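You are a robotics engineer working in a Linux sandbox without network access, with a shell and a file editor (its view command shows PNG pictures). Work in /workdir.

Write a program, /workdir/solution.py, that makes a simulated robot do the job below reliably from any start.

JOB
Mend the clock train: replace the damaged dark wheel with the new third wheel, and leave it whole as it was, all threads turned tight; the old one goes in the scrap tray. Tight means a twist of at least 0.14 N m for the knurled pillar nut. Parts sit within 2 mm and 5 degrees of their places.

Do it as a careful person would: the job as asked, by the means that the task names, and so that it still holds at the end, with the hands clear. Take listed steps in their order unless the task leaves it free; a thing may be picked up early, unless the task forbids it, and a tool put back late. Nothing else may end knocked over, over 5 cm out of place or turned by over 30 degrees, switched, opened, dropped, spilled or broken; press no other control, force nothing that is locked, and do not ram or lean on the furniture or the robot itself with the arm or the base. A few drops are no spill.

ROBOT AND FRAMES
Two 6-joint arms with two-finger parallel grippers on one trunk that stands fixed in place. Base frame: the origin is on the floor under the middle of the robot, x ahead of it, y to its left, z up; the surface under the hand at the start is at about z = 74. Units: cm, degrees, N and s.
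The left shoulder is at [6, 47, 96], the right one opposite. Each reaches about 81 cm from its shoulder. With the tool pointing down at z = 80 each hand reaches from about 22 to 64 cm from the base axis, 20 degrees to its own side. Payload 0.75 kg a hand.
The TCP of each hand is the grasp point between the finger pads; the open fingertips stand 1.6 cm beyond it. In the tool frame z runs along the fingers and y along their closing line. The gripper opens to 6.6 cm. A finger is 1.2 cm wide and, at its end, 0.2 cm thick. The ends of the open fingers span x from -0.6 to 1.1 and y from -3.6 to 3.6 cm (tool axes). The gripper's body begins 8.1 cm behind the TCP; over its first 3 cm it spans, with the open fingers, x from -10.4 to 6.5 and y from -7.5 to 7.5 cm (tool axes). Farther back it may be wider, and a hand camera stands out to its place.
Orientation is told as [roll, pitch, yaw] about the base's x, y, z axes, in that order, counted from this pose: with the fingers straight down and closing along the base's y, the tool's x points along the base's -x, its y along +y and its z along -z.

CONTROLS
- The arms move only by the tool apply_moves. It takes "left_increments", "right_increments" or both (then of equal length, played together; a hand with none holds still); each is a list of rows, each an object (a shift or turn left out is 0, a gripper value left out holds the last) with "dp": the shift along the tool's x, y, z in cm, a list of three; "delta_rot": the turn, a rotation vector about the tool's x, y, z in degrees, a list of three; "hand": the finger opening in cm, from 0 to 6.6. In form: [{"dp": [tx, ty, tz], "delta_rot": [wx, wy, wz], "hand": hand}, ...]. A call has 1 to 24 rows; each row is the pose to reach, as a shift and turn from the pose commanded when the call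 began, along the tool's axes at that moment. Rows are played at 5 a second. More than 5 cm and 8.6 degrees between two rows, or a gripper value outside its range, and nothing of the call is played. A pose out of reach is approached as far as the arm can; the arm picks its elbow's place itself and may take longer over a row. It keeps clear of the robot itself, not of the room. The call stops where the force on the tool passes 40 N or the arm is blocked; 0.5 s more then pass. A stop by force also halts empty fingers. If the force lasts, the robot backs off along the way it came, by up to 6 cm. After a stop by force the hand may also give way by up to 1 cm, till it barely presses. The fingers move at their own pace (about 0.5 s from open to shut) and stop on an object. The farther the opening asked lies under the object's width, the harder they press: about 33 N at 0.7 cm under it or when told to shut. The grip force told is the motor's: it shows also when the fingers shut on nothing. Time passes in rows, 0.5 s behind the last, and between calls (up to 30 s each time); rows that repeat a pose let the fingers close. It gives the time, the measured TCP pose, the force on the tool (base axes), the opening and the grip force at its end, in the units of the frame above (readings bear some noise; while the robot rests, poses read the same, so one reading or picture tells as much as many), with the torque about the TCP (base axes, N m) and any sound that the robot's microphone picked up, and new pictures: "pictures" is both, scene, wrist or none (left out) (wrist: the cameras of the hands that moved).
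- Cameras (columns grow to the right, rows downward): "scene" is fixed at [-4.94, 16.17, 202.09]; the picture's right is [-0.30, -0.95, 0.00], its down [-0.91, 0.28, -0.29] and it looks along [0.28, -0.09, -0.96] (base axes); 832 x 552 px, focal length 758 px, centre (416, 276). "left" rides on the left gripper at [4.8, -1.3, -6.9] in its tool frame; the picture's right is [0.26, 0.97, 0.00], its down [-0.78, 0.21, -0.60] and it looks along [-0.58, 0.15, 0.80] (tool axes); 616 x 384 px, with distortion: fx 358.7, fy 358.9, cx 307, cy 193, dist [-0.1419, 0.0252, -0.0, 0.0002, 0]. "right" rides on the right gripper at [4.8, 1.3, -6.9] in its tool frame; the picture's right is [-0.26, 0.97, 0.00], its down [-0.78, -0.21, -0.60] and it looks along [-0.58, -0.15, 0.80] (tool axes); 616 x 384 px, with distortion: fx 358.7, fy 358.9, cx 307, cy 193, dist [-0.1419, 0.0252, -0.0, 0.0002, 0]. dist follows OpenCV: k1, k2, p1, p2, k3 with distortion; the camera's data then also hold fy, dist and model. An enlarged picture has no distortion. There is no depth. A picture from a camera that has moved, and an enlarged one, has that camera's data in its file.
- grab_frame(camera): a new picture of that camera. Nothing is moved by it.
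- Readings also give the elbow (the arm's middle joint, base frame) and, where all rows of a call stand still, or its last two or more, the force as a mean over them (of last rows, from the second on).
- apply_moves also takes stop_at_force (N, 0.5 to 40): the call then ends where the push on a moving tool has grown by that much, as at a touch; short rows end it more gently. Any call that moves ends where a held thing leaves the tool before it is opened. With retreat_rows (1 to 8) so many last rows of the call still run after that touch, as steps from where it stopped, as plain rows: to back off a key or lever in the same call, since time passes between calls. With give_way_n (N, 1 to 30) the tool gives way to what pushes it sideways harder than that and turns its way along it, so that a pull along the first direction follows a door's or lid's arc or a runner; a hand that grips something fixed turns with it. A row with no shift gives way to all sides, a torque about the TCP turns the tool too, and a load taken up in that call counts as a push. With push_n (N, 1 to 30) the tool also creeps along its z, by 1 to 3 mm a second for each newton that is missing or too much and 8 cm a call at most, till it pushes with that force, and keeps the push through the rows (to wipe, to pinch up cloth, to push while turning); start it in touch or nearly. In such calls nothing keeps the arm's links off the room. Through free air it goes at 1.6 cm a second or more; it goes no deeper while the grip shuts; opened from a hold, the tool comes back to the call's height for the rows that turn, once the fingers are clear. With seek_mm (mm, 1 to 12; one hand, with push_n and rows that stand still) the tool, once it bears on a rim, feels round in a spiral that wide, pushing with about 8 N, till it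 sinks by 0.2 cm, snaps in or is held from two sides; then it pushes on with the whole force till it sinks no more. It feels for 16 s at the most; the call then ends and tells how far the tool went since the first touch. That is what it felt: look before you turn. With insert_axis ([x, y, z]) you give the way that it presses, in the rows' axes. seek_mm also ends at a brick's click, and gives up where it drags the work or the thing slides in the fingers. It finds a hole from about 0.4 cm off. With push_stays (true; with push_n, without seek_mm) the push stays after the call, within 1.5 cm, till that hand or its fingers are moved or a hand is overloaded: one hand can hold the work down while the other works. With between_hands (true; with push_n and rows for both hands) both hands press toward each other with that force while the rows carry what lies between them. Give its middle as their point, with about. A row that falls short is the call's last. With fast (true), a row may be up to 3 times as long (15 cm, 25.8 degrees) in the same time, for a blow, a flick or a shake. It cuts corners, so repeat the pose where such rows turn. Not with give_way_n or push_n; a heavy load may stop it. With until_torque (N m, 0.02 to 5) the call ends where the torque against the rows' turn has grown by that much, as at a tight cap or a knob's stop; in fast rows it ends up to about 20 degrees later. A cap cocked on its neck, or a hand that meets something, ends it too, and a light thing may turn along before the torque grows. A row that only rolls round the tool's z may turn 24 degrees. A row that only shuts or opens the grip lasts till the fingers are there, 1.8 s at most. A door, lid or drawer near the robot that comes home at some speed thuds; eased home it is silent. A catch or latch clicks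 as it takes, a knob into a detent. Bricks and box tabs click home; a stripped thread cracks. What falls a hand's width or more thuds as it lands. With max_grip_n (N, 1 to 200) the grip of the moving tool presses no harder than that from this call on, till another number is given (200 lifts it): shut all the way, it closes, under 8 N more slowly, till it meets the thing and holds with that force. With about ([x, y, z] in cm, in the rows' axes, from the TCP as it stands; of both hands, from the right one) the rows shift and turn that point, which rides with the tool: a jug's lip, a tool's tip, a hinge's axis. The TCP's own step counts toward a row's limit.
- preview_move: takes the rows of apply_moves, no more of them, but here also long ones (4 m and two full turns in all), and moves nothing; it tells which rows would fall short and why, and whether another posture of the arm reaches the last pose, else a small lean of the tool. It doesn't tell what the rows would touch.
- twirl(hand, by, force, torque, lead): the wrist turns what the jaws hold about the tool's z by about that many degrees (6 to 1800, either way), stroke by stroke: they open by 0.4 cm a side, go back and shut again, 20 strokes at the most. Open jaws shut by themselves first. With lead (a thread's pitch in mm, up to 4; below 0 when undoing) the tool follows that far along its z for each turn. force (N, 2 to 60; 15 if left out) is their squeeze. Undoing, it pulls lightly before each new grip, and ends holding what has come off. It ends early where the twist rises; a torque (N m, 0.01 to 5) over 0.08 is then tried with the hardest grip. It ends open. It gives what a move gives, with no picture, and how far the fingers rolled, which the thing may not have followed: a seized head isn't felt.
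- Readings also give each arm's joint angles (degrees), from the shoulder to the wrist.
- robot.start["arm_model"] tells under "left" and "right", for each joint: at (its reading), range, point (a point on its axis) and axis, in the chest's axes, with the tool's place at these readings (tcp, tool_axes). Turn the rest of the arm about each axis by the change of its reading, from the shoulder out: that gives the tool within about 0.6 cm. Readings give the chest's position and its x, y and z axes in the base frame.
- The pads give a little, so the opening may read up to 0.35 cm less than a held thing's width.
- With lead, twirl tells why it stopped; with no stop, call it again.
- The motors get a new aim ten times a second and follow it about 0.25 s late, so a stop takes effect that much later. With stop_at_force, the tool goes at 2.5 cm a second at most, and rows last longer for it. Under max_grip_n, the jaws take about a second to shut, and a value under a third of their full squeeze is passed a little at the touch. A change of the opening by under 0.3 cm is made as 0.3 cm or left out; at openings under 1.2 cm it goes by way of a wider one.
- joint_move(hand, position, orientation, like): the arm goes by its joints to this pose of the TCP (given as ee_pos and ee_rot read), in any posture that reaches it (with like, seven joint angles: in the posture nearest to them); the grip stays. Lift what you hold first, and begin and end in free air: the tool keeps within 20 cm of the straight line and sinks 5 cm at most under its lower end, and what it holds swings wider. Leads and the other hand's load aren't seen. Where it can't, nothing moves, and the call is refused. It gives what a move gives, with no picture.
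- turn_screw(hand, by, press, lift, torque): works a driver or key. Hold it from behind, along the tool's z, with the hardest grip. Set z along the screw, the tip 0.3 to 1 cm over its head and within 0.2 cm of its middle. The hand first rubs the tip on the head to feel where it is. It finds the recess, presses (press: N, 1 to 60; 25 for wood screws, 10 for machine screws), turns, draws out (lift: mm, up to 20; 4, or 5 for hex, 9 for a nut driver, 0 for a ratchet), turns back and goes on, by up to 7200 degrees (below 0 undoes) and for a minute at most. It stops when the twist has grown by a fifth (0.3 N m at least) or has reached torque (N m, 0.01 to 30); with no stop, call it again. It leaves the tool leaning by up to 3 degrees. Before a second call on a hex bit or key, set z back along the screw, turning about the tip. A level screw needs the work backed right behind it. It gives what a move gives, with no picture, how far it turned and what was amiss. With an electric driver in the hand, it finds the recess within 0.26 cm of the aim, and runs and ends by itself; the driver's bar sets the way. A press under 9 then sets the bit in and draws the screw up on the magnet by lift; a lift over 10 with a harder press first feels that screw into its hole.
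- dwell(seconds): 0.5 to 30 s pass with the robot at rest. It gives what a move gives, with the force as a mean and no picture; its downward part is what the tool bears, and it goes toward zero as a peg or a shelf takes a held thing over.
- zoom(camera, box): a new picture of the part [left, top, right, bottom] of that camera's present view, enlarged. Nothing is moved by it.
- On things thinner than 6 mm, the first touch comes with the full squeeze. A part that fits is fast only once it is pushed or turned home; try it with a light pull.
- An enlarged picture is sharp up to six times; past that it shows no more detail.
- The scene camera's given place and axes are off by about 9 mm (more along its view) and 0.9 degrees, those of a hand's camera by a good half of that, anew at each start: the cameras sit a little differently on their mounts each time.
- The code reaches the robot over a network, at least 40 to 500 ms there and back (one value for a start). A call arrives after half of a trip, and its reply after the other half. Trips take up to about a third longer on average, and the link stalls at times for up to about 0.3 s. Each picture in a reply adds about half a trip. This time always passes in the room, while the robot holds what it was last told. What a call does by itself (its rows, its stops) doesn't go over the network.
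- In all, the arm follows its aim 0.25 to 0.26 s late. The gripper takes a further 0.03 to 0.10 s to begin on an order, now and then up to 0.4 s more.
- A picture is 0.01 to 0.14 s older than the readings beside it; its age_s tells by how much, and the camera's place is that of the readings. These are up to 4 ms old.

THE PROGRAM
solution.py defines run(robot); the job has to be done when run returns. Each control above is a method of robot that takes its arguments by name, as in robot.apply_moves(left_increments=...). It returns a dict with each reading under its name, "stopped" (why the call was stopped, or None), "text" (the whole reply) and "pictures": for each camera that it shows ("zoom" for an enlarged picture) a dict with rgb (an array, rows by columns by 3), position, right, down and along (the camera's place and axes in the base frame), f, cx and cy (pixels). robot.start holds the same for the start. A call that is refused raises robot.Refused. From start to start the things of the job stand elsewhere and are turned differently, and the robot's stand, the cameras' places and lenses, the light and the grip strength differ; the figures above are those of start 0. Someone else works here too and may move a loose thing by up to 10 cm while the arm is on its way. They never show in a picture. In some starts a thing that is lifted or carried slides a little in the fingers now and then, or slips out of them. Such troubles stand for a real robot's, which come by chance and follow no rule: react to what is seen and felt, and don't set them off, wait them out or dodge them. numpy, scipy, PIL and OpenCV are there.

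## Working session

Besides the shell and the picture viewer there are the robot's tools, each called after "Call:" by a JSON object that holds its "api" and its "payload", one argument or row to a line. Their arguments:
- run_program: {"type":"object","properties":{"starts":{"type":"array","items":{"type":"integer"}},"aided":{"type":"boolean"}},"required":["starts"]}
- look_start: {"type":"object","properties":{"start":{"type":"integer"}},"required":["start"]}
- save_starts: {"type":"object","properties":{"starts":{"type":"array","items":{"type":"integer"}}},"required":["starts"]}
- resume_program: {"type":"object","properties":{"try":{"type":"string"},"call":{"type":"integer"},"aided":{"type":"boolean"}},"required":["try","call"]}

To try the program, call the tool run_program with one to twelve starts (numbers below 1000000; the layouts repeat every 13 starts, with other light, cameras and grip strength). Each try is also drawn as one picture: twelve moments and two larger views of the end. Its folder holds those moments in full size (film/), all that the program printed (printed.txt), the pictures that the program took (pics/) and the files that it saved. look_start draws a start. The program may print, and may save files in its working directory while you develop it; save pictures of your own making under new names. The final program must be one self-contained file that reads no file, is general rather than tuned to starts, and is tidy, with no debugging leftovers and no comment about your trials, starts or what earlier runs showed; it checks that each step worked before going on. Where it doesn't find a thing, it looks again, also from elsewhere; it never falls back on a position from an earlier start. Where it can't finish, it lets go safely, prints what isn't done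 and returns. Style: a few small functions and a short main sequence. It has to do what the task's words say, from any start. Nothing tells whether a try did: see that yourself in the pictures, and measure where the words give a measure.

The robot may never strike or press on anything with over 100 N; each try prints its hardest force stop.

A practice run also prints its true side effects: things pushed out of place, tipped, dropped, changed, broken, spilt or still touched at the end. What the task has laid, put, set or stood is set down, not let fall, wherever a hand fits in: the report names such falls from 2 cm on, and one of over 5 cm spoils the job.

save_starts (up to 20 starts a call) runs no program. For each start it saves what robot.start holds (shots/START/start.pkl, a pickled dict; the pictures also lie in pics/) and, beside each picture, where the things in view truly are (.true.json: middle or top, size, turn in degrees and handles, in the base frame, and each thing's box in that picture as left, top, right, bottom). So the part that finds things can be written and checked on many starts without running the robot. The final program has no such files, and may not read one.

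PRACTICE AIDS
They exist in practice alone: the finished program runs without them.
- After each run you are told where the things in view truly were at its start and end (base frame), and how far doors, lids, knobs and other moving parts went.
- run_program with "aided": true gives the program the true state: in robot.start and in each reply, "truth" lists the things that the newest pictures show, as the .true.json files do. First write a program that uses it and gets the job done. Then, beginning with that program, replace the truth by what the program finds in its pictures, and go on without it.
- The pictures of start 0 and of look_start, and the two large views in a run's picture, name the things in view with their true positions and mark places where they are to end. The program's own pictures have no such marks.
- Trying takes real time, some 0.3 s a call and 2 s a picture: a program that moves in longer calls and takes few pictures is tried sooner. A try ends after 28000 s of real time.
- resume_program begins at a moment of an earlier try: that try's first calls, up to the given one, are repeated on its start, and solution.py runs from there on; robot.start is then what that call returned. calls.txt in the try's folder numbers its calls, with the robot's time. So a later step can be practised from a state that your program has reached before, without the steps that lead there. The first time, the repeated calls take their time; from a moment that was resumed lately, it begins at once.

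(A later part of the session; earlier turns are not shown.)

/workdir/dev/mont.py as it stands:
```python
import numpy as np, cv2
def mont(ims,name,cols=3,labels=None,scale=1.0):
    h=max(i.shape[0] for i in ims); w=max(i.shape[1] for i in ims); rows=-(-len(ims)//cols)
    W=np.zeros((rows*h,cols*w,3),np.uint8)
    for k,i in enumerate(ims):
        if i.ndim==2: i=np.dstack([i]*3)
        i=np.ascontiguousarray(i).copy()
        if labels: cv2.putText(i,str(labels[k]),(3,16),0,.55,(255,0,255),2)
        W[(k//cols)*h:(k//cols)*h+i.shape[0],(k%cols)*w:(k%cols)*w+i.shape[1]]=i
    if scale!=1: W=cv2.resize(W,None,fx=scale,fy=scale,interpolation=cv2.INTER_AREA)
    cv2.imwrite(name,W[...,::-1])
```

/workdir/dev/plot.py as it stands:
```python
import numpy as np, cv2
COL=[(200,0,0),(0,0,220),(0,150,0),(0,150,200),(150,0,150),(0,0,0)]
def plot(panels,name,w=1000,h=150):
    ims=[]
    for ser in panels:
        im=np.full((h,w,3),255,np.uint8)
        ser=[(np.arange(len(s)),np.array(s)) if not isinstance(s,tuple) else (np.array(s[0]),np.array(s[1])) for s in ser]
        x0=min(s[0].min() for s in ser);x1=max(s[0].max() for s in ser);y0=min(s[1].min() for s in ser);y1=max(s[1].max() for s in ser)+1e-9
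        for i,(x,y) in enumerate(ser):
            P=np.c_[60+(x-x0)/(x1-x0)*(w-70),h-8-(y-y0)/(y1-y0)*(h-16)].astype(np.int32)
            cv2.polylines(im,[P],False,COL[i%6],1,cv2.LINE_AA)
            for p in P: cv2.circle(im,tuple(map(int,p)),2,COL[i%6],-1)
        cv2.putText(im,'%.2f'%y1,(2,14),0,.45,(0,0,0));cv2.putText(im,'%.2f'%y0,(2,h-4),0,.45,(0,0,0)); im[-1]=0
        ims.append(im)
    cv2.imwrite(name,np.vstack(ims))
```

```bash
cd /workdir && cat src/60_workshop.py src/70_plan.py
```

```text
# ---------------------------------------------------------------- finding things and moving about

class Workshop:
    """Both hands, the things on the table, and the ways to look and to move. One hand works at a time."""
    SEARCH_PLACES = [(x, y) for x in (32, 54) for y in (-24, 0, 24)]

    def __init__(self, robot):
        self.robot, self.busy, self.parts, self.camera_fix = robot, None, [], np.eye(4)
        self.hands = [Hand(robot, side) for side in ('right', 'left')]
        self.movement, self.tray = Movement(), Tray()

    def survey(self):
        """Finds the movement, the tray and the free mat, and lets each hand learn where it truly is."""
        for hand in self.hands:
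            hand.jump(hand.home)
        seen = self.search(self.movement)
        self.movement.pose = spun(bearing(seen[:3, 0]), (*seen[:2, 3], TABLE))
        self.camera_fix = self.movement.pose @ inverse(seen)
        self.tray.pose = self.search(self.tray)
        self.bench = Bench(self.overview(), self.movement.pose)
        self.hands = [hand for hand in self.hands[::-1] if self.calibrate(hand)]
        if not self.hands:
            raise Failed('no hand camera shows the movement')

    def calibrate(self, hand):
        """Looks at the movement from afar, if need be from several places; tells whether it was made out."""
        self.take_stock()
        target, sight_line = carry(self.movement.pose, UP * 4), hand.mount[:3, :3] @ unit([0, -.1, 1])
        outward = bearing(target - hand.chain.shoulder)
        poses = [tool_pose(target, outward + yaw, lean, hand.mount[:3, 3] + 28 * sight_line)
                 for lean in (-8, 4, 16) for yaw in (-15, 15, -40, 40)]
        for pose in [pose for pose in poses if self.allowed(hand, pose, hand.gap, 5, 25)][:4]:
            self.travel(hand, pose)
            view = hand.picture()
            if hand.find_mount([hand.first_view, view]) and hand.sight(view, self.movement.bulk):
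                self.check_direction(view)
                return True
        return False

    def check_direction(self, view):
        """Turns the movement's frame round if the bridge's jewels lie the other way."""
        rings = np.vstack([circle(.3, NUT_SEAT, x) for x in ARBORS.values()])
        self.movement.pose = max((self.movement.pose @ spun(half) for half in (0, 180)),
                                 key=lambda pose: view.share(carry(pose, rings), 'no brass'))

    def others(self, thing=None):
        """The shapes of all that stands on the table, but for one thing and what the hands hold."""
        held = [hand.part for hand in self.hands]
        self.movement.fitted = {part.key for part in self.parts if part.fitted} if self.parts else self.movement.fitted
        things = [self.movement, self.tray] + [part for part in self.parts if not part.fitted and part not in held]
        shapes = [each.bulk for each in things if each is not thing and each.pose is not None]
        if thing in self.parts and thing.fitted:
            shapes[0] = movement_shape(self.movement.fitted - {thing.key}).moved(self.movement.pose)
        return shapes

    def take_stock(self, thing=None):
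        self.bench.update(self.others(thing))

    def scene_view(self, reply):
        view = View(next(iter(reply['pictures'].values())))
        view.pose = self.camera_fix @ view.pose
        return view

    def overview(self):
        self.park()
        return self.scene_view(self.robot.grab_frame(camera='scene'))

    def close_up(self, overview, place, radius=14):
        size = np.array(overview.valid.shape[::-1])
        half = np.minimum(size / size[1] * radius * overview.f / np.linalg.norm(place - overview.pose[:3, 3]), size / 2)
        middle = np.clip(overview.project(place), half, size - half)
        return self.scene_view(self.robot.zoom(camera='scene', box=np.r_[middle - half, middle + half].astype(int).tolist()))

    def masked(self, view, thing):
        """A view less the things that could be taken for the given one."""
        return view.without(*(Shape([solid for solid in shape.solids if solid[0] != 'wood']) for shape in self.others(thing)))

    def spot(self, view, thing, place, reach):
        """The pose of a thing that a view shows within reach of a place, or None."""
        spread = [1, 1, 1.2, 1, 1, 6] if thing is self.movement else [.8, .8, .6, *thing.wobble]
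        fit = locate(self.masked(view, thing), thing.shape, thing.guesses(place), reach, spread)
        if fit.support < .5 or fit.count < 30:
            return None
        return fit.pose if thing is self.movement else thing.grounded(fit.pose, view.pose[:3, 3])

    def search(self, thing):
        """Looks for a thing all over the table with the scene camera, and gives its pose."""
        view, tried = self.overview(), []
        guesses = [pose for place in self.SEARCH_PLACES for pose in thing.guesses(place)]
        for pose in candidates(self.masked(view, thing), thing.shape, guesses, 13):
            place = thing.middle(pose)
            if len(tried) < 6 and all(np.linalg.norm(place - other) > 3 for other in tried):
                tried.append(place)
                found = self.spot(self.close_up(view, place), thing, place, 3)
                if found is not None:
                    return found
        raise Failed(f'the {thing.name} is nowhere to be seen')

    def look(self, hand):
        """A picture of a hand's camera; the hand's place is corrected by what it shows of the movement."""
        view = hand.picture()
        hand.sight(view, self.others()[0])
        return view

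    def allowed(self, hand, pose, gap, margin=-.1, bend=17):
        """Whether a hand can take a pose with its elbow and wrist bent, and clear of the things and the robot."""
        joints = hand.joints_for(pose) if self.bench.clearance(pose, gap) > margin else None
        return joints is not None and joints[2] > bend and joints[4] > 12 and hand.clear_of_trunk(joints, gap)

    def raised(self, hand, pose, height):
        """The pose lifted till fingers and load are at a height, and drawn in as far as the arm's length demands."""
        pose = shifted(pose, UP * max(0, height - carry(pose, hand.lowest_points()).min(0)[2]))
        for _ in range(12):
            joints = hand.joints_for(pose)
            if joints is not None and joints[2] > 14:
                break
            pose = shifted(pose, .6 * unit((hand.chain.shoulder - pose[:3, 3]) * [1, 1, 0]))
        return pose

    def passable(self, hand, start, end):
        """Whether the way between two sets of joint angles leads through free air."""
        points = np.vstack([hand.lowest_points(), GRIPPER_BODY])
        return all(self.bench.height_over(self.bench.rough, carry(hand.pose_at(joints), points)) > 1.2
                   and hand.clear_of_trunk(joints, hand.gap) for joints in np.linspace(start, end, 25)[1:-1])

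    def travel(self, hand, goal, gap=None):
        """Takes a hand to a pose: up, over whatever lies between, and down."""
        if self.busy is not hand:
            self.park()
        self.busy = hand
        self.take_stock()
        for height in (86, 91, 97, 103):
            first, second = (self.raised(hand, pose, height) for pose in (hand.pose, goal))
            up, top = hand.straight(hand.pose, first, hand.joints), hand.joints_for(second)
            down = None if top is None else hand.straight(second, goal, top)
            if up and down and self.passable(hand, up[-1], top):
                return hand.follow(up + [top] + down, gap=gap)
        raise Failed(f'the {hand.side} hand finds no free way')

    def park(self):
        """Takes the hand that is at work out of the way."""
        if self.busy:
            self.travel(self.busy, self.busy.home)
            self.busy = None


# ---------------------------------------------------------------- planning
# A hold is (its effort, hand, lean, height): one way to have a part in the fingers, whatever the spin.

HOVER = 4.


def effort(hand, poses):
    """How awkward a tool pose, or each of several, is for an arm; infinite out of its reach."""
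    slack = hand.chain.slack(poses)
    twist = wrap(bearing(poses[..., :3, 1].T) - 90 - bearing((poses[..., :3, 3] - hand.chain.shoulder).T))
    lean, roll = np.degrees([np.arccos(-poses[..., 2, 2].clip(-1, 1)), np.arcsin(np.abs(poses[..., 2, 1]).clip(0, 1))])
    return np.where(slack > .5, lean / 40 + (twist / 110) ** 2 + roll / 15 + np.maximum(0, 4 - slack) / 3, np.inf)


def workable(shop, hand, pose, part, rise):
    """Whether a hand can come down on a part from so high."""
    return shop.allowed(hand, pose, part.opening) and shop.allowed(hand, shifted(pose, UP * rise), part.opening, bend=14)


def sweep(shop, hand, nut, lean):
    """The first and the last spin of the widest stroke that a hand can give a nut on its stud."""
    outward = bearing(carry(inverse(nut.seat), hand.chain.shoulder)) + 180
    runs = [[outward]]
    for spin in outward + np.arange(-160, 161, 10):
        if workable(shop, hand, nut.seat @ nut.grasp(spin, lean), nut, 2):
            runs[-1].append(spin)
        else:
            runs.append([spin + 10])
    widest = max(runs, key=len)
    return widest[min(1, len(widest) - 1)], widest[-1]


def seat_poses(shop, hand, part, hold):
    """The tool poses that put a held part on its seat, each with its effort, the easiest first."""
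    shop.take_stock(part)
    poses = np.array([part.seat @ spun(spin) @ inverse(hold) for spin in part.seat_spins])
    efforts = effort(hand, poses) + part.blindness(poses)
    for index in np.argsort(efforts):
        if efforts[index] < np.inf and workable(shop, hand, poses[index], part, part.lift):
            yield efforts[index], poses[index]


def fitting_holds(shop, part):
    """The holds in which a part can be taken from its seat or put on it."""
    holds = []
    for hand in shop.hands:
        for rank, lean in enumerate(part.leans):
            if isinstance(part, Nut):
                shop.take_stock(part)
                first, last = sweep(shop, hand, part, lean)
                efforts = [600 / (last - first) + lean / 15] if last - first > 55 else []
            else:
                efforts = [next(seat_poses(shop, hand, part, inverse(part.grasp(spin, lean))), [np.inf])[0] + rank / 2
                           for spin in part.spins[:2]]
            holds += [(min(efforts), hand, lean, None)] if min(efforts, default=np.inf) < np.inf else []
    if not holds:
        raise Failed(f'the seat of the {part.name} is out of reach')
    return sorted(holds, key=lambda hold: hold[0])


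def grasps(shop, part, pose, holds, spins):
    """Each hold and grasp with which a part can be taken from a pose, the easiest first."""
    options = [(hold, part.grasp(spin, *hold[2:])) for hold in holds for spin in spins]
    efforts = [hold[0] + effort(hold[1], pose @ grasp) for hold, grasp in options]
    for index in np.argsort(efforts):
        hold, grasp = options[index]
        if efforts[index] < np.inf and workable(shop, hold[1], pose @ grasp, part, part.lift if pose is part.seat else HOVER):
            yield hold, grasp


def lying_poses(shop, part, in_tray):
    """All poses in which a part could be laid in the tray, or on free mat."""
    bench, poses = shop.bench, []
    places = bench.places[::6, ::6][bench.room[::6, ::6] > 1]
    for azimuth in bearing(shop.movement.pose[:3, 0]) + np.arange(0, 360, 15):
        outline = carry(spun(azimuth), part.footprint)[:, :2]
        free = places[bench.read(bench.room, places[:, None] + outline).min(1) > .6]
        spots = [carry(shop.tray.pose, UP * shop.tray.floor)] if in_tray else [(*place, TABLE) for place in free]
        poses += [spun(azimuth, spot) @ part.rests[0] for spot in spots]
    return np.reshape(poses, (-1, 4, 4))


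def resting_pose(shop, hand, part, grasp, holds):
    """Where a hand best lays a part: on the mat, for one of the holds to take it again; without any, in the tray."""
    shop.take_stock(part)
    lying = lying_poses(shop, part, not holds)
    poses = np.concatenate([lying @ spun(half - yaw_of(grasp)) for half in (0, 180)])
    efforts = effort(hand, poses @ grasp) + np.linalg.norm((poses - shop.movement.pose)[:, :2, 3], axis=1) / 40
    if holds:
        efforts += np.tile(np.min([extra + effort(other, lying @ part.grasp(half, lean, height))
                                   for extra, other, lean, height in holds for half in (0, 180)], 0), 2)
    order = np.argsort(efforts)[:np.isfinite(efforts).sum()]
    for batch in np.array_split(order, len(order) // 200 + 1):
        for index in batch[shop.bench.clearance(poses[batch] @ grasp, part.opening) > -.1][:12]:
            if workable(shop, hand, poses[index] @ grasp, part, HOVER) and (
                    not holds or any(grasps(shop, part, lying[index % len(lying)], holds, (0, 180)))):
                return poses[index]
    return None


def first_move(shop, part, holds, next_holds):
    """A hand and grasp, of the holds, with which a part can be taken and then laid for the next holds; or None."""
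    shop.take_stock(part)
    useless = []
    for hold, grasp in grasps(shop, part, part.pose, holds, part.spins):
        if hold not in useless and resting_pose(shop, hold[1], part, grasp, next_holds) is not None:
            return hold[1], grasp
        useless.append(hold)
    return None
```

```bash
cd /workdir && cat src/80_steps.py dev/t_common.py dev/t9.py dev/build.py
```

```text
# ---------------------------------------------------------------- taking and laying down

def approach(shop, hand, part, grasp):
    """Brings the open fingers over a part and looks; gives the grasp as it then is, or None to plan anew."""
    shop.travel(hand, shifted(part.pose @ grasp, UP * HOVER), gap=part.opening + (0 if part.fitted else 2.5))
    view = shop.look(hand)
    if part.fitted:
        return grasp
    seen = shop.spot(hand.unhidden(view), part, part.middle(part.pose), 4)
    part.pose = shop.search(part) if seen is None else seen
    shop.take_stock(part)
    fingers = shifted(hand.pose, -UP * HOVER)
    grasp = min((spun(spin) @ grasp for spin in part.spins), key=lambda g: np.abs(difference(part.pose @ g, fingers)).sum())
    miss = difference(part.pose @ grasp, fingers)
    near = np.linalg.norm(miss[:3]) < 3 and np.linalg.norm(miss[3:]) < 20
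    return grasp if seen is not None and near and workable(shop, hand, part.pose @ grasp, part, HOVER) else None


def close_on(hand, part, grasp):
    """Lowers the fingers round a part and shuts them; tells whether they have it."""
    goal = part.pose @ grasp
    hand.line(shifted(goal, UP * 2.5), speed=2, gap=part.opening)
    hand.line(goal, speed=1, free=False)
    hand.settle(goal, across=.12, height=.1, tries=3)
    hand.grip(0)
    if abs(hand.gap - part.width + .07) > .25:
        hand.grip(part.opening)
        hand.line(shifted(goal, UP * HOVER))
        return False
    slide = difference(inverse(hand.pose) @ part.pose, inverse(grasp)) * [1, 0, 1, 0, 1, 0]
    hand.part, hand.hold = part, nudged(inverse(grasp), slide)
    return True


def take(shop, hand, part, grasp):
    """Takes a part up from where it is; tells whether the hand has it."""
    grasp = approach(shop, hand, part, grasp)
    if grasp is None or not close_on(hand, part, grasp):
        return False
    if part.fitted and isinstance(part, Nut):
        unscrew(shop, hand, part)
    rise, start, part.fitted = part.lift if part.fitted else HOVER, hand.pose, False
    hand.line(shifted(start, UP * 1.5), speed=.5)
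    hand.line(shifted(start, UP * rise), speed=1.5)
    hand.gauge(shop.look(hand))
    return True


def sink(hand, goal, heights, push=3.):
    """Goes down toward a pose, height by height, till the tool bears on something; tells whether it did."""
    hand.line(shifted(goal, UP * heights[0]), speed=1, free=False)
    unloaded = hand.force[2]
    for height in heights[1:]:
        hand.line(shifted(goal, UP * height), speed=.3, free=False)
        if hand.force[2] - unloaded > push:
            return True
    return False


def let_go(hand):
    part = hand.part
    part.pose, hand.part = hand.pose @ hand.hold, None
    hand.grip(part.opening)
    hand.line(shifted(hand.pose, UP * HOVER), speed=1.5)


def lay(shop, hand, holds):
    """Sets the held part down on the mat, for one of the holds to take it again; without any, in the tray."""
    part = hand.part
    pose = resting_pose(shop, hand, part, inverse(hand.hold), holds)
    if pose is None:
        raise Failed(f'there is no place to lay the {part.name}')
    shop.travel(hand, shifted(pose @ inverse(hand.hold), UP * HOVER))
    hand.gauge(shop.look(hand))
    sink(hand, pose @ inverse(hand.hold), np.r_[.7, .15:-.9:-.25])
    let_go(hand)


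def bring(shop, part, next_holds):
    """Lays a part on the mat so that one of the next holds can take it; without any, in the tray."""
    for _ in range(5):
        holds = fitting_holds(shop, part) if part.fitted else [
            (0, hand, *way) for hand in shop.hands for way in [(lean, None) for lean in part.leans] + list(part.other_holds)]
        move = first_move(shop, part, holds, next_holds)
        if move is None:
            raise Failed(f'the {part.name} cannot be taken from where it is')
        if take(shop, move[0], part, move[1]):
            return lay(shop, move[0], next_holds)
    raise Failed(f'the {part.name} could not be picked up')


def fetch(shop, part):
    """Takes a loose part in a hold in which it can be fitted, if need be after laying it elsewhere; gives the hand."""
    holds = fitting_holds(shop, part)
    for _ in range(7):
        shop.take_stock(part)
        hold, grasp = next(grasps(shop, part, part.pose, holds, part.spins), (None, None))
        if hold is None:
            bring(shop, part, holds)
        elif take(shop, hold[1], part, grasp):
            return hold[1]
    raise Failed(f'the {part.name} could not be picked up')


# ---------------------------------------------------------------- threads

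class Wrench:
    """A hand that turns a nut on its stud, stroke by stroke. rise is how high the nut stands over its seat."""
    PITCH = .1

    def __init__(self, shop, hand, nut, rise):
        self.hand, self.nut, self.rise = hand, nut, rise
        self.lean = min(nut.leans, key=lambda lean: abs(lean - angle(hand.pose[:3, 2], -UP)))
        shop.take_stock(nut)
        self.ends = sweep(shop, hand, nut, self.lean)
        self.spin = self.ends[0] + (yaw_of(inverse(nut.seat) @ hand.pose) - self.ends[0] + 15) % 360 - 15

    def pose(self, spin, rise):
        return shifted(self.nut.seat @ self.nut.grasp(spin, self.lean), UP * rise)

    def swing(self, spin, gap, first_rise, last_rise, end_rise=None):
        """Sets the fingers to a gap, swings to a spin from one height to another, and ends at a third."""
        hand, count = self.hand, int(abs(spin - self.spin) / (17 if self.lean else 23)) + 2
        stations = list(zip(np.linspace(self.spin, spin, count), np.linspace(first_rise, last_rise, count)))
        path = [hand.joints]
        for station in stations + [(spin, last_rise if end_rise is None else end_rise)]:
            path.append(hand.joints_for(self.pose(*station), path[-1]))
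            if path[-1] is None:
                raise Failed(f'the {self.nut.name} is out of reach')
        aims = hand.aims_along(path, .12)
        hand.play([hand.aim] + aims[1:] + aims[-1:], gap, fast=True)
        self.spin = spin

    def height(self):
        return carry(inverse(self.nut.seat) @ self.hand.pose, self.nut.pad_point(self.lean))[2] - self.nut.grasp(0, self.lean)[2] @ np.r_[self.nut.pad_point(self.lean), 1]


def unscrew(shop, hand, nut):
    """Undoes the gripped nut till a pull lifts it off its stud, and keeps hold of it."""
    wrench, turns = Wrench(shop, hand, nut, 0), 0
    first, last = wrench.ends
    while turns < 12:
        before, gain = wrench.height(), (last - wrench.spin) / 360
        turns, rise, pull = turns + gain, min(wrench.rise + gain * wrench.PITCH, .65), .9 * (turns + gain > 4.9)
        wrench.swing(last, 0, wrench.rise, rise, rise + pull)
        wrench.rise = rise
        print('   undo', round(turns, 2), round(before, 2), round(wrench.height() - rise, 2), hand.force, hand.torque, hand.gap, hand.reply['time'])
        if pull and wrench.height() - rise > .55:
            hand.line(wrench.pose(last, rise + 1.7), speed=.5, free=False)
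            print('   pull', round(wrench.height() - rise, 2), hand.force, hand.gap)
            if wrench.height() - rise > 1.3:
                hand.hold = inverse(nut.grasp(0, wrench.lean))
                return
        wrench.swing(first, nut.opening, rise, rise)
    raise Failed(f'the {nut.name} does not come off')
import pickle, time
np.set_printoptions(precision=2, suppress=True, linewidth=200)
class Count:
    def __init__(s, robot, n=0): s.__dict__.update(r=robot, n=n, start=robot.start, Refused=robot.Refused, last=robot.start, truth={})
    def __getattr__(s, k):
        f = getattr(s.r, k)
        def g(**kw):
            s.n += 1; r = f(**kw)
            if 'time' in r: s.last = r
            if 'pictures' in r and r['pictures']: s.truth = r.get('truth', [])
            x = [l for l in r['text'].split('\n') if not l.startswith(('left', 'right', 'chest', 'time'))]
            if x and k not in ('grab_frame', 'zoom'): print('   >>', ' | '.join(x)[:300])
            return r
        return g
class Pk(pickle.Pickler):
    def persistent_id(s, o):
        if isinstance(o, Count): return 'robot'
        if isinstance(o, (Fit, View)): return 'none'
        if isinstance(o, type) and o.__name__ in globals() and globals()[o.__name__] is o and o.__module__ == Hand.__module__: return 'cls:' + o.__name__
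def checkpoint(robot, name, obj):
    with open(name + '.ck', 'wb') as f: Pk(f).dump((robot.n, obj))
    print('CHECKPOINT', name, 'call', robot.n, 't', robot.last['time'])
def restore(robot, path):
    class U(pickle.Unpickler):
        def persistent_load(s, i): return robot if i == 'robot' else None if i == 'none' else globals()[i[4:]]
    robot.n, obj = U(open('/workdir/runs/' + path + '.ck', 'rb')).load(); return obj
KEEP = [0]
def keep(tag, view, **k):
    KEEP[0] += 1
    pickle.dump(dict(tag=tag, rgb=view.rgb.astype(np.uint8), valid=view.valid, f=view.f, centre=view.centre, vpose=view.pose, **k), open('k%03d_%s.pkl' % (KEEP[0], tag), 'wb'))
    return KEEP[0]
def tr(robot, *names): return [(t['name'][:6], t['centre'], t['yaw'], t['tilt']) for t in robot.truth if any(n in t['name'] for n in names) and 'centre' in t]
def wrapm(owner, name):
    def deco(w):
        f = getattr(owner, name) if not isinstance(owner, dict) else owner[name]
        def g(*a, **k): return w(f, *a, **k)
        if isinstance(owner, dict): owner[name] = g
        else: setattr(owner, name, g)
    return deco
FITS = []
@wrapm(Fit, '__init__')
def _(f, s, *a, **k): f(s, *a, **k); FITS.append(s); del FITS[:-8]
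@wrapm(Hand, 'sight')
def _(f, h, view, shape):
    FITS.clear(); before = h.pose; ok = f(h, view, shape); fit = max(FITS, key=lambda e: e.merit)
    n = keep('look', view, side=h.side, pose=h.pose, mount=h.mount, gap=h.gap, hold=h.hold, part=h.part and h.part.name, solids=shape.solids, truth=h.robot.truth)
    print('  sight k%d' % n, h.side[0], 't', h.robot.last['time'], ok, difference(h.pose, before), 'sup %.2f n %d' % (fit.support, fit.count), 'sd', np.sqrt(np.diag(fit.doubt))[:3]); return ok
@wrapm(Hand, 'find_mount')
def _(f, h, views):
    FITS.clear(); before = h.mount; ok = f(h, views); print('  mount', h.side, ok, difference(h.mount, before), 'sup %.2f' % max(e.support for e in FITS)); return ok
@wrapm(Hand, 'gauge')
def _(f, h, view, *a):
    FITS.clear(); before = h.hold; ok = f(h, view, *a); fit = max(FITS, key=lambda e: e.merit); P = h.pose @ h.hold
    print('  gauge', ok, fit.x, 'sup %.2f n %d' % (fit.support, fit.count), 'tilt %.1f' % angle(P[:3, 2], UP), tr(h.robot, h.part.name.split()[-2] if 'wheel' in h.part.name else h.part.name.split()[-1])); return ok
@wrapm(Workshop, 'spot')
def _(f, w, view, thing, place, *a):
    FITS.clear(); t = time.process_time(); pose = f(w, view, thing, place, *a); fit = max(FITS, key=lambda e: e.merit)
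    n = keep('spot', view, name=thing.name, place=place, fitpose=fit.pose, others=[s.solids for s in w.others(thing)], truth=w.robot.truth)
    print('  spot k%d' % n, thing.name, pose is not None, thing.middle(fit.pose), 'az %.0f tilt %.0f' % (bearing(fit.pose[:3, 2 if 'wheel' in thing.name else 0]), angle(fit.pose[:3, 2], UP)), 'sup %.2f n %d cpu %.1f' % (fit.support, fit.count, time.process_time() - t)); return pose
def state(h, tag, G=None, P=FINGERTIP):
    print(tag, 't', h.robot.last['time'], carry(h.pose, P) - (0 if G is None else carry(G, P)), 'gap', h.gap, h.squeeze, 'F', h.force, 'T', h.torque, 'lag', h.aim - h.joints)
@wrapm(globals(), 'sink')
def _(f, h, goal, *a):
    r = f(h, goal, *a); state(h, '  sink %s' % r, goal); return r
@wrapm(globals(), 'close_on')
def _(f, h, part, grasp):
    goal = part.pose @ grasp; r = f(h, part, grasp); state(h, ' close %s %s' % (part.name, r), goal); return r
def stock(w):
    m = w.movement
    nuts = [Nut('pillar nut', x, m, (x, 0, NUT_SEAT)) for x in PILLARS]
    new = Wheel('new third wheel', 'third', m); new.fitted = False; new.pose = None
    w.parts = [*nuts, Bridge('train bridge', 'bridge', m, (0, 0, BRIDGE_SEAT)), Wheel('escape wheel', 'escape', m), Wheel('damaged dark wheel', 'third', m, 'dark'), new]
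    new.pose = w.search(new)
def run(robot):
    robot = Count(robot); w = Workshop(robot); w.survey(); stock(w)
    for i, p in enumerate(w.parts[:5]):
        print('==', p.name); bring(w, p, None if i == 4 else fitting_holds(w, p)); checkpoint(robot, 'out%d' % i, w)
    h = fetch(w, w.parts[5]); checkpoint(robot, 'new_held', w)
import glob,sys
files=sorted(glob.glob('/workdir/src/*.py'))
src=''.join(open(f).read() for f in files)
if __name__=='__main__':
    extra=''.join('\n'+open(f).read() for f in sys.argv[1:])
    open('/workdir/solution.py','w').write(src.rstrip()+'\n'+extra)
```

```bash
cd /workdir && cat src/20_vision.py && cat dev/env.py
```

```text
# ---------------------------------------------------------------- pictures and outline fitting

class View:
    """A picture without distortion, its camera's pose, and a mask of the pixels that count."""

    def __init__(self, picture):
        self.rgb = picture['rgb'].astype(np.float32)
        self.valid = np.ones(self.rgb.shape[:2], np.uint8)
        self.f = float(picture['f'])
        self.centre = np.array([picture['cx'], picture['cy']]) - .5
        axes = np.c_[picture['right'], picture['down'], picture['along']]
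        self.pose = frame(Rotation.from_matrix(axes).as_matrix(), picture['position'])
        self.contrasts = {}
        if 'dist' in picture:
            self.straighten(picture)

    def straighten(self, picture):
        lens = np.array([[self.f, 0, self.centre[0]], [0, picture['fy'], self.centre[1]], [0, 0, 1]])
        margin = np.array([40, 24])
        self.centre = self.centre + margin
        plain = np.array([[self.f, 0, self.centre[0]], [0, self.f, self.centre[1]], [0, 0, 1]])
        size = tuple(int(n) for n in self.rgb.shape[1::-1] + 2 * margin)
        maps = cv2.initUndistortRectifyMap(lens, np.array(picture['dist'], float), None, plain, size, cv2.CV_32FC1)
        self.rgb = cv2.remap(self.rgb, *maps, cv2.INTER_CUBIC, borderMode=cv2.BORDER_REPLICATE).clip(0, 255)
        self.valid = cv2.remap(self.valid, *maps, cv2.INTER_NEAREST)

    def pixels(self, points):
        """Where points given in the camera's frame appear."""
        return points[..., :2] / np.maximum(points[..., 2:], .5) * self.f + self.centre

    def ray(self, pixel):
        return self.pose[:3, :3] @ np.r_[(np.asarray(pixel) - self.centre) / self.f, 1]

    def project(self, points):
        """Where points of the room appear."""
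        return self.pixels(carry(inverse(self.pose), points))

    def without(self, *shapes):
        """The same view, less what shapes in the room cover."""
        view = copy.copy(self)
        view.valid, view.contrasts = self.valid.copy(), {}
        for _, corners in (solid for shape in shapes for solid in shape.solids):
            if carry(inverse(self.pose), corners)[:, 2].max() > 1:
                paint(view.valid, self.project(corners), 2, 0)
        return view

    def share(self, points, material):
        """How much the visible ones of some points in the room look like a material, on average."""
        pixels = self.project(points)
        seen = sample(self.valid, pixels)
        return np.sum(likeness(sample(self.rgb, pixels), material) * seen) / max(seen.sum(), 1)

    def contrast(self, material, step):
        """For eight directions, how far the material ends at each pixel of the picture thinned by step."""
        if (material, step) not in self.contrasts:
            like = cv2.blur(likeness(self.rgb, material).astype(np.float32), (step, step))[::step, ::step]
            both = np.dstack([like, self.valid[::step, ::step]])
            sides = np.array([cv2.warpAffine(both, np.c_[np.eye(2), 1.3 * heading(45 * k)[:2]], like.shape[::-1])
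                              for k in range(8)])
            inner, outer = sides, np.roll(sides, 4, 0)
            self.contrasts[material, step] = (inner[..., 0] - outer[..., 0]) * inner[..., 1] * outer[..., 1]
        return self.contrasts[material, step]


def sample(image, pixels):
    """The image's values at an array of pixel places; 0 outside it."""
    flat = pixels.reshape(-1, 2).astype(np.float32)
    grid = np.resize(flat, (len(flat) // 1000 + 1, 1000, 2))
    values = cv2.remap(image, grid, None, cv2.INTER_LINEAR)
    return values.reshape(-1, *image.shape[2:])[:len(flat)].reshape(pixels.shape[:-1] + image.shape[2:])


def likeness(rgb, material):
    """How much each colour looks like the material, from 0 to 1."""
    if material.startswith('no '):
        return 1 - likeness(rgb, material[3:])
    red, green, blue = np.moveaxis(np.log(rgb + 4), -1, 0)
    warm, yellow, light = red - green - .03, green - blue - .04, rgb.max(-1)
    tint = np.hypot(warm, yellow)
    if material == 'mat':
        return ramp(warm, -.06, -.16)
    if material == 'wood':
        return ramp(warm, -.1, .05)
    if material == 'red':
        return ramp(warm, .45, .65) * ramp(yellow, .45, .3)
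    if material == 'brass':
        glare = ramp(light, 195, 225) * ramp(warm, .17, .1) * ramp(yellow, .13, .22)
        return np.maximum(ramp(yellow, .36, .55) * ramp(light, 35, 60), glare)
    if material == 'dark':
        return ramp(warm, -.02, .08) * ramp(warm, .65, .45) * ramp(light, 150, 110)
    if material == 'paper':
        return ramp(tint, .3, .16) * ramp(light, 120, 150)
    if material == 'steel':
        return ramp(tint, .3, .16) * ramp(warm, -.17, -.09) * ramp(light, 55, 95)
    return ramp(tint, .22, .12) * ramp(light, 125, 85)


class Shape:
    """Convex solids, each a material and its corners. A solid hides those before it in the list.

    One with the material None only hides.
    """

    def __init__(self, solids):
        self.solids = solids
        self.points = np.vstack([corners for _, corners in solids])
        self.ends = np.cumsum([0] + [len(corners) for _, corners in solids])

    def __add__(self, other):
        return Shape(self.solids + other.solids)

    def moved(self, pose):
        return Shape([(material, carry(pose, corners)) for material, corners in self.solids])


def paint(mask, pixels, margin, value):
    hull = cv2.convexHull(pixels.clip(-5000, 5000).round().astype(np.int32))
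    cv2.fillConvexPoly(mask, hull, value)
    if margin:
        cv2.polylines(mask, [hull], True, value, 2 * margin)


class Outline:
    """Probes along the visible outline of a shape whose corners appear at the given pixels."""

    def __init__(self, valid, shape, pixels, spacing=4):
        free = valid.copy()
        rows, self.materials = [np.zeros((0, 4))], [material for material, _ in shape.solids]
        for index in reversed(range(len(shape.solids))):
            own = pixels[shape.ends[index]:shape.ends[index + 1]]
            if self.materials[index]:
                rows.append(self.probes(own, shape.ends[index], index, free, spacing))
            paint(free, own, int(spacing > 3) * 2, 0)
        rows = np.vstack(rows)
        self.first, self.second, self.solid = rows[:, :3].astype(int).T
        self.share = rows[:, 3:]
        along = pixels[self.second] - pixels[self.first]
        self.along = along / np.linalg.norm(along, axis=1, keepdims=True)
        self.normal = self.along[:, ::-1] * [1, -1]

    @staticmethod
    def probes(own, offset, index, free, spacing):
        first = cv2.convexHull(own.astype(np.float32), returnPoints=False)[:, 0]
        second = np.roll(first, -1)
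        run = np.r_[0, np.cumsum(np.linalg.norm(own[second] - own[first], axis=1))]
        steps = np.linspace(0, run[-1], int(np.clip(run[-1] / spacing, 16, 1500)), endpoint=False)
        side = np.searchsorted(run, steps, 'right').clip(1, len(first)) - 1
        share = (steps - run[side]) / np.maximum(np.diff(run)[side], 1e-9)
        at = own[first[side]] + share[:, None] * (own[second[side]] - own[first[side]])
        rows = np.c_[first[side] + offset, second[side] + offset, np.full(len(side), index), share]
        return rows[sample(free, at) > 0]

    def at(self, pixels):
        return pixels[self.first] * (1 - self.share) + pixels[self.second] * self.share

    def likeness(self, colours):
        """For colours in rows, one row a probe: their likeness to that probe's material."""
        result = np.zeros(colours.shape[:-1])
        for index in np.unique(self.solid):
            result[self.solid == index] = likeness(colours[self.solid == index], self.materials[index])
        return result


def find_edges(view, outline, pixels, reach):
    """For each probe, the best edge within reach along its normal, and how sure it is.

    Colours are averaged along the edge in favour of the material, so that a row of teeth reads as its tips.
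    """
    at = outline.at(pixels)
    steps = np.arange(-reach - 3, reach + 4)
    line = at[:, None] + steps[:, None] * outline.normal[:, None]
    strip = sample(view.rgb, line[:, :, None] + np.arange(-4.5, 5, 1.5)[:, None] * outline.along[:, None, None])
    weights = (outline.likeness(strip) ** 2 + .03) * [.2, .3, .6, 1, .6, .3, .2]
    colours = np.sum(strip * weights[..., None], 2) / weights.sum(2)[..., None]
    like = outline.likeness(colours)
    slope = np.linalg.norm(colours[:, 2:] - colours[:, :-2], axis=2) / (colours[:, 1:-1].max(2) + 60)
    inner, outer = np.maximum(like[:, :-6], like[:, 1:-5]), np.minimum(like[:, 6:], like[:, 5:-1])
    peak = (slope[:, 2:-2] >= slope[:, 1:-3]) & (slope[:, 2:-2] >= slope[:, 3:-1])
    score = np.minimum(slope[:, 2:-2], .4) * peak * (inner - outer).clip(0) * sample(view.valid, line[:, 6:])
    best = np.argmax(score * (1 - .5 * (steps[3:-3] / reach) ** 2), 1)
    row = np.arange(len(at))
    before, here, after = (slope[row, best + k] for k in (1, 2, 3))
    fine = ((before - after) / np.minimum(2 * (before + after - 2 * here), -1e-6)).clip(-.5, .5)
    return at + (best - reach + fine)[:, None] * outline.normal, ramp(score[row, best], .01, .08)


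class Fit:
    """Fits parameters to outlines. Each term is (view, shape, its corners in the camera's frame by parameters).

    spread is how far each parameter may lie from 0. After the fit, support is the share of the outline
    that lies on edges, count their number and doubt the parameters' covariance.
    """

    def __init__(self, terms, spread, start=None, reaches=(10, 6, 3, 3)):
        self.terms, self.spread = terms, np.asarray(spread, float)
        self.x = np.zeros(len(spread)) if start is None else np.array(start, float)
        for reach in reaches:
            self.matches = [self.match(term, reach) for term in terms]
            self.solve(max(.7, reach / 5))
        sure = np.concatenate([sure for _, _, sure in self.matches])
        self.count = float(np.sum(sure * (np.abs(self.misses(self.x)) < 1.5)))
        self.support = self.count / max(len(sure), 1)
        self.merit = self.count * self.support

    def match(self, term, reach):
        view, shape, corners = term
        pixels = view.pixels(corners(self.x))
        outline = Outline(cv2.erode(view.valid, np.ones((5, 5), np.uint8), borderValue=0), shape, pixels)
        return (outline, *find_edges(view, outline, pixels, reach))

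    def misses(self, x):
        return np.concatenate([np.sum((outline.at(view.pixels(corners(x))) - edges) * outline.normal, 1)
                               for (view, _, corners), (outline, edges, _) in zip(self.terms, self.matches)])

    def solve(self, tolerance):
        sure = np.concatenate([sure for _, _, sure in self.matches])
        prior, misses = np.diag(self.spread ** -2), self.misses(self.x)
        slopes = np.array([(self.misses(self.x + step) - misses) / 1e-4 for step in np.eye(len(self.x)) * 1e-4]).T
        for _ in range(6):
            weighted = slopes.T * (.15 * sure / (1 + (misses / tolerance) ** 2) / tolerance ** 2)
            self.doubt = np.linalg.inv(weighted @ slopes + prior)
            self.x = self.x - self.doubt @ (weighted @ misses + prior @ self.x)
            misses = self.misses(self.x)


def best_slide(view, shape, pixels, reach, step):
    """The slide across the picture that lays a shape's outline best on its materials' borders, and its score."""
    outline = Outline(np.ones_like(view.valid), shape, pixels, spacing=2 * step)
    span = int(reach / step)
    score = np.zeros((2 * span + 1, 2 * span + 1), np.float32)
    ways = np.round(bearing(outline.normal.T) / 45).astype(int) % 8
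    for (x, y), way, solid in zip((outline.at(pixels) / step).round().astype(int) - span, ways, outline.solid):
        patch = view.contrast(outline.materials[solid], step)[way, max(y, 0):y + 2 * span + 1, max(x, 0):x + 2 * span + 1]
        score[max(-y, 0):, max(-x, 0):][:len(patch), :patch.shape[1]] += patch
    score = cv2.GaussianBlur(score, (3, 3), .7) / (len(ways) + 10)
    return (np.array(np.unravel_index(score.argmax(), score.shape)[::-1]) - span) * step, score.max()


def slide_along_table(view, shape_from, pose, reach):
    """Slides a thing by up to reach cm to where the view shows it best: its score, and its pose there.

    shape_from gives the thing's shape as seen from a point in its own frame.
    """
    shape = shape_from(carry(inverse(pose), view.pose[:3, 3])).moved(pose)
    middle = shape.points.mean(0)
    scale = view.f / max(carry(inverse(view.pose), middle)[2], 5)
    slide, score = best_slide(view, shape, view.project(shape.points), reach * scale, int(.17 * scale + .5) or 1)
    ray = view.ray(view.project(middle) + slide)
    return score, shifted(pose, view.pose[:3, 3] + ray * (middle[2] - view.pose[2, 3]) / ray[2] - middle)


def refine(view, shape_from, pose, pivot, spread, reaches=(8, 5, 3, 3)):
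    """Fits a thing's pose, which may change by spread along and about the axes of the pose pivot."""
    shape = shape_from(carry(inverse(pose), view.pose[:3, 3]))
    before, after = inverse(view.pose) @ pivot, inverse(pivot) @ pose
    points = carry(after, shape.points)
    fit = Fit([(view, shape, lambda x: carry(before @ nudged(np.eye(4), x), points))], spread, reaches=reaches)
    fit.pose = pivot @ nudged(np.eye(4), fit.x) @ after
    return fit


def candidates(view, shape_from, guesses, reach):
    """The guessed poses, each slid to its best place, the likeliest first."""
    slid = [slide_along_table(view, shape_from, pose, reach) for pose in guesses]
    return [pose for _, pose in sorted(slid, key=lambda each: -each[0])]


def locate(view, shape_from, guesses, reach, spread):
    """The best fit of a thing that lies within reach of one of the guessed poses."""
    middle = shape_from(UP * 50).points.mean(0)
    fits = [refine(view, shape_from, pose, frame(position=carry(pose, middle)), spread, (12, 8, 5, 3, 3))
            for pose in candidates(view, shape_from, guesses, reach)[:4]]
    return max(fits, key=lambda fit: fit.merit)
import sys,pickle,json,glob,time
sys.path.insert(0,'/workdir/dev')
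import build
exec(compile(build.src,'sol','exec'))
from mont import mont
from plot import plot
np.set_printoptions(precision=2,suppress=True,linewidth=200)
def draw(fit,k=0,z=1,crop=0):
    view,shape,corners=fit.terms[k]; o,e,s=fit.matches[k]
    im=cv2.resize(view.rgb.astype(np.uint8),None,fx=z,fy=z,interpolation=cv2.INTER_CUBIC); at=o.at(view.pixels(corners(fit.x)))
    m=np.abs(np.sum((at-e)*o.normal,1))
    for p,ss,mm in zip(at,s,m):
        cv2.circle(im,tuple(np.round(((p+.5)*z-.5)*8).astype(int).tolist()),10,(0,255,0) if ss>.5 and mm<1.5 else (255,0,0) if ss>.5 else (0,80,255),-1,cv2.LINE_AA,3)
    if crop and len(at): im=cv2.getRectSubPix(im,(crop,crop),tuple(((at.min(0)+at.max(0))/2*z).tolist()))
    return im
def wire(view,shape,z=1,im=None):
    if im is None: im=cv2.resize(view.rgb.astype(np.uint8),None,fx=z,fy=z,interpolation=cv2.INTER_CUBIC)
    for m,c in shape.solids:
        h=cv2.convexHull((((view.project(c)+.5)*z-.5).clip(-5000,5000)*8).astype(np.int32)); cv2.polylines(im,[h],True,(0,255,255),1,cv2.LINE_AA,3)
    return im
def rpose(r,h): return frame(Rotation.from_euler('xyz',r[h+'_ee_rot'],degrees=True).as_matrix()@TOOL_DOWN,r[h+'_ee_pos'])
def kview(k,fingers=True):
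    v=View.__new__(View); v.rgb=k['rgb'].astype(np.float32); v.valid=k['valid']; v.f=k['f']; v.centre=k['centre']; v.contrasts={}
    v.pose=k['pose']@k['mount'] if 'mount' in k else k['vpose']
    return v.without(fingers_shape(k['gap']).moved(k['pose'])) if fingers and 'mount' in k else v
def shot(s):
    st=pickle.load(open(f'/workdir/shots/{s}/start.pkl','rb')); T=json.load(open(f'/workdir/shots/{s}/pics/000_scene.true.json'))['things']
    b=[t for t in T if t['name']=='train bridge'][0]; return st,T,spun(b['yaw'],b['centre'][:2]+[74])
def K(run,n): return pickle.load(open(glob.glob(f'/workdir/runs/{run}/k{n:03d}_*.pkl')[0],'rb'))
def kv(k):
    v=View.__new__(View); v.rgb=k['rgb'].astype(np.float32); v.valid=k['valid']; v.f=k['f']; v.centre=k['centre']; v.contrasts={}; v.pose=k['vpose']; return v
def savepng(ims,name,cols=2,size=None):
    size=size or ims[0].shape[1::-1]; ims=[cv2.resize(np.asarray(i).astype(np.uint8),size,interpolation=cv2.INTER_AREA) for i in ims]
    while len(ims)%cols: ims.append(np.zeros_like(ims[0]))
    cv2.imwrite('/tmp/'+name+'.png',np.vstack([np.hstack(ims[i:i+cols]) for i in range(0,len(ims),cols)])[...,::-1])
def loadck(path):
    class U(pickle.Unpickler):
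        def persistent_load(s, i): return None if i in('robot','none') else globals()[i[4:]]
    return U(open('/workdir/runs/' + path + '.ck', 'rb')).load()[1]
```

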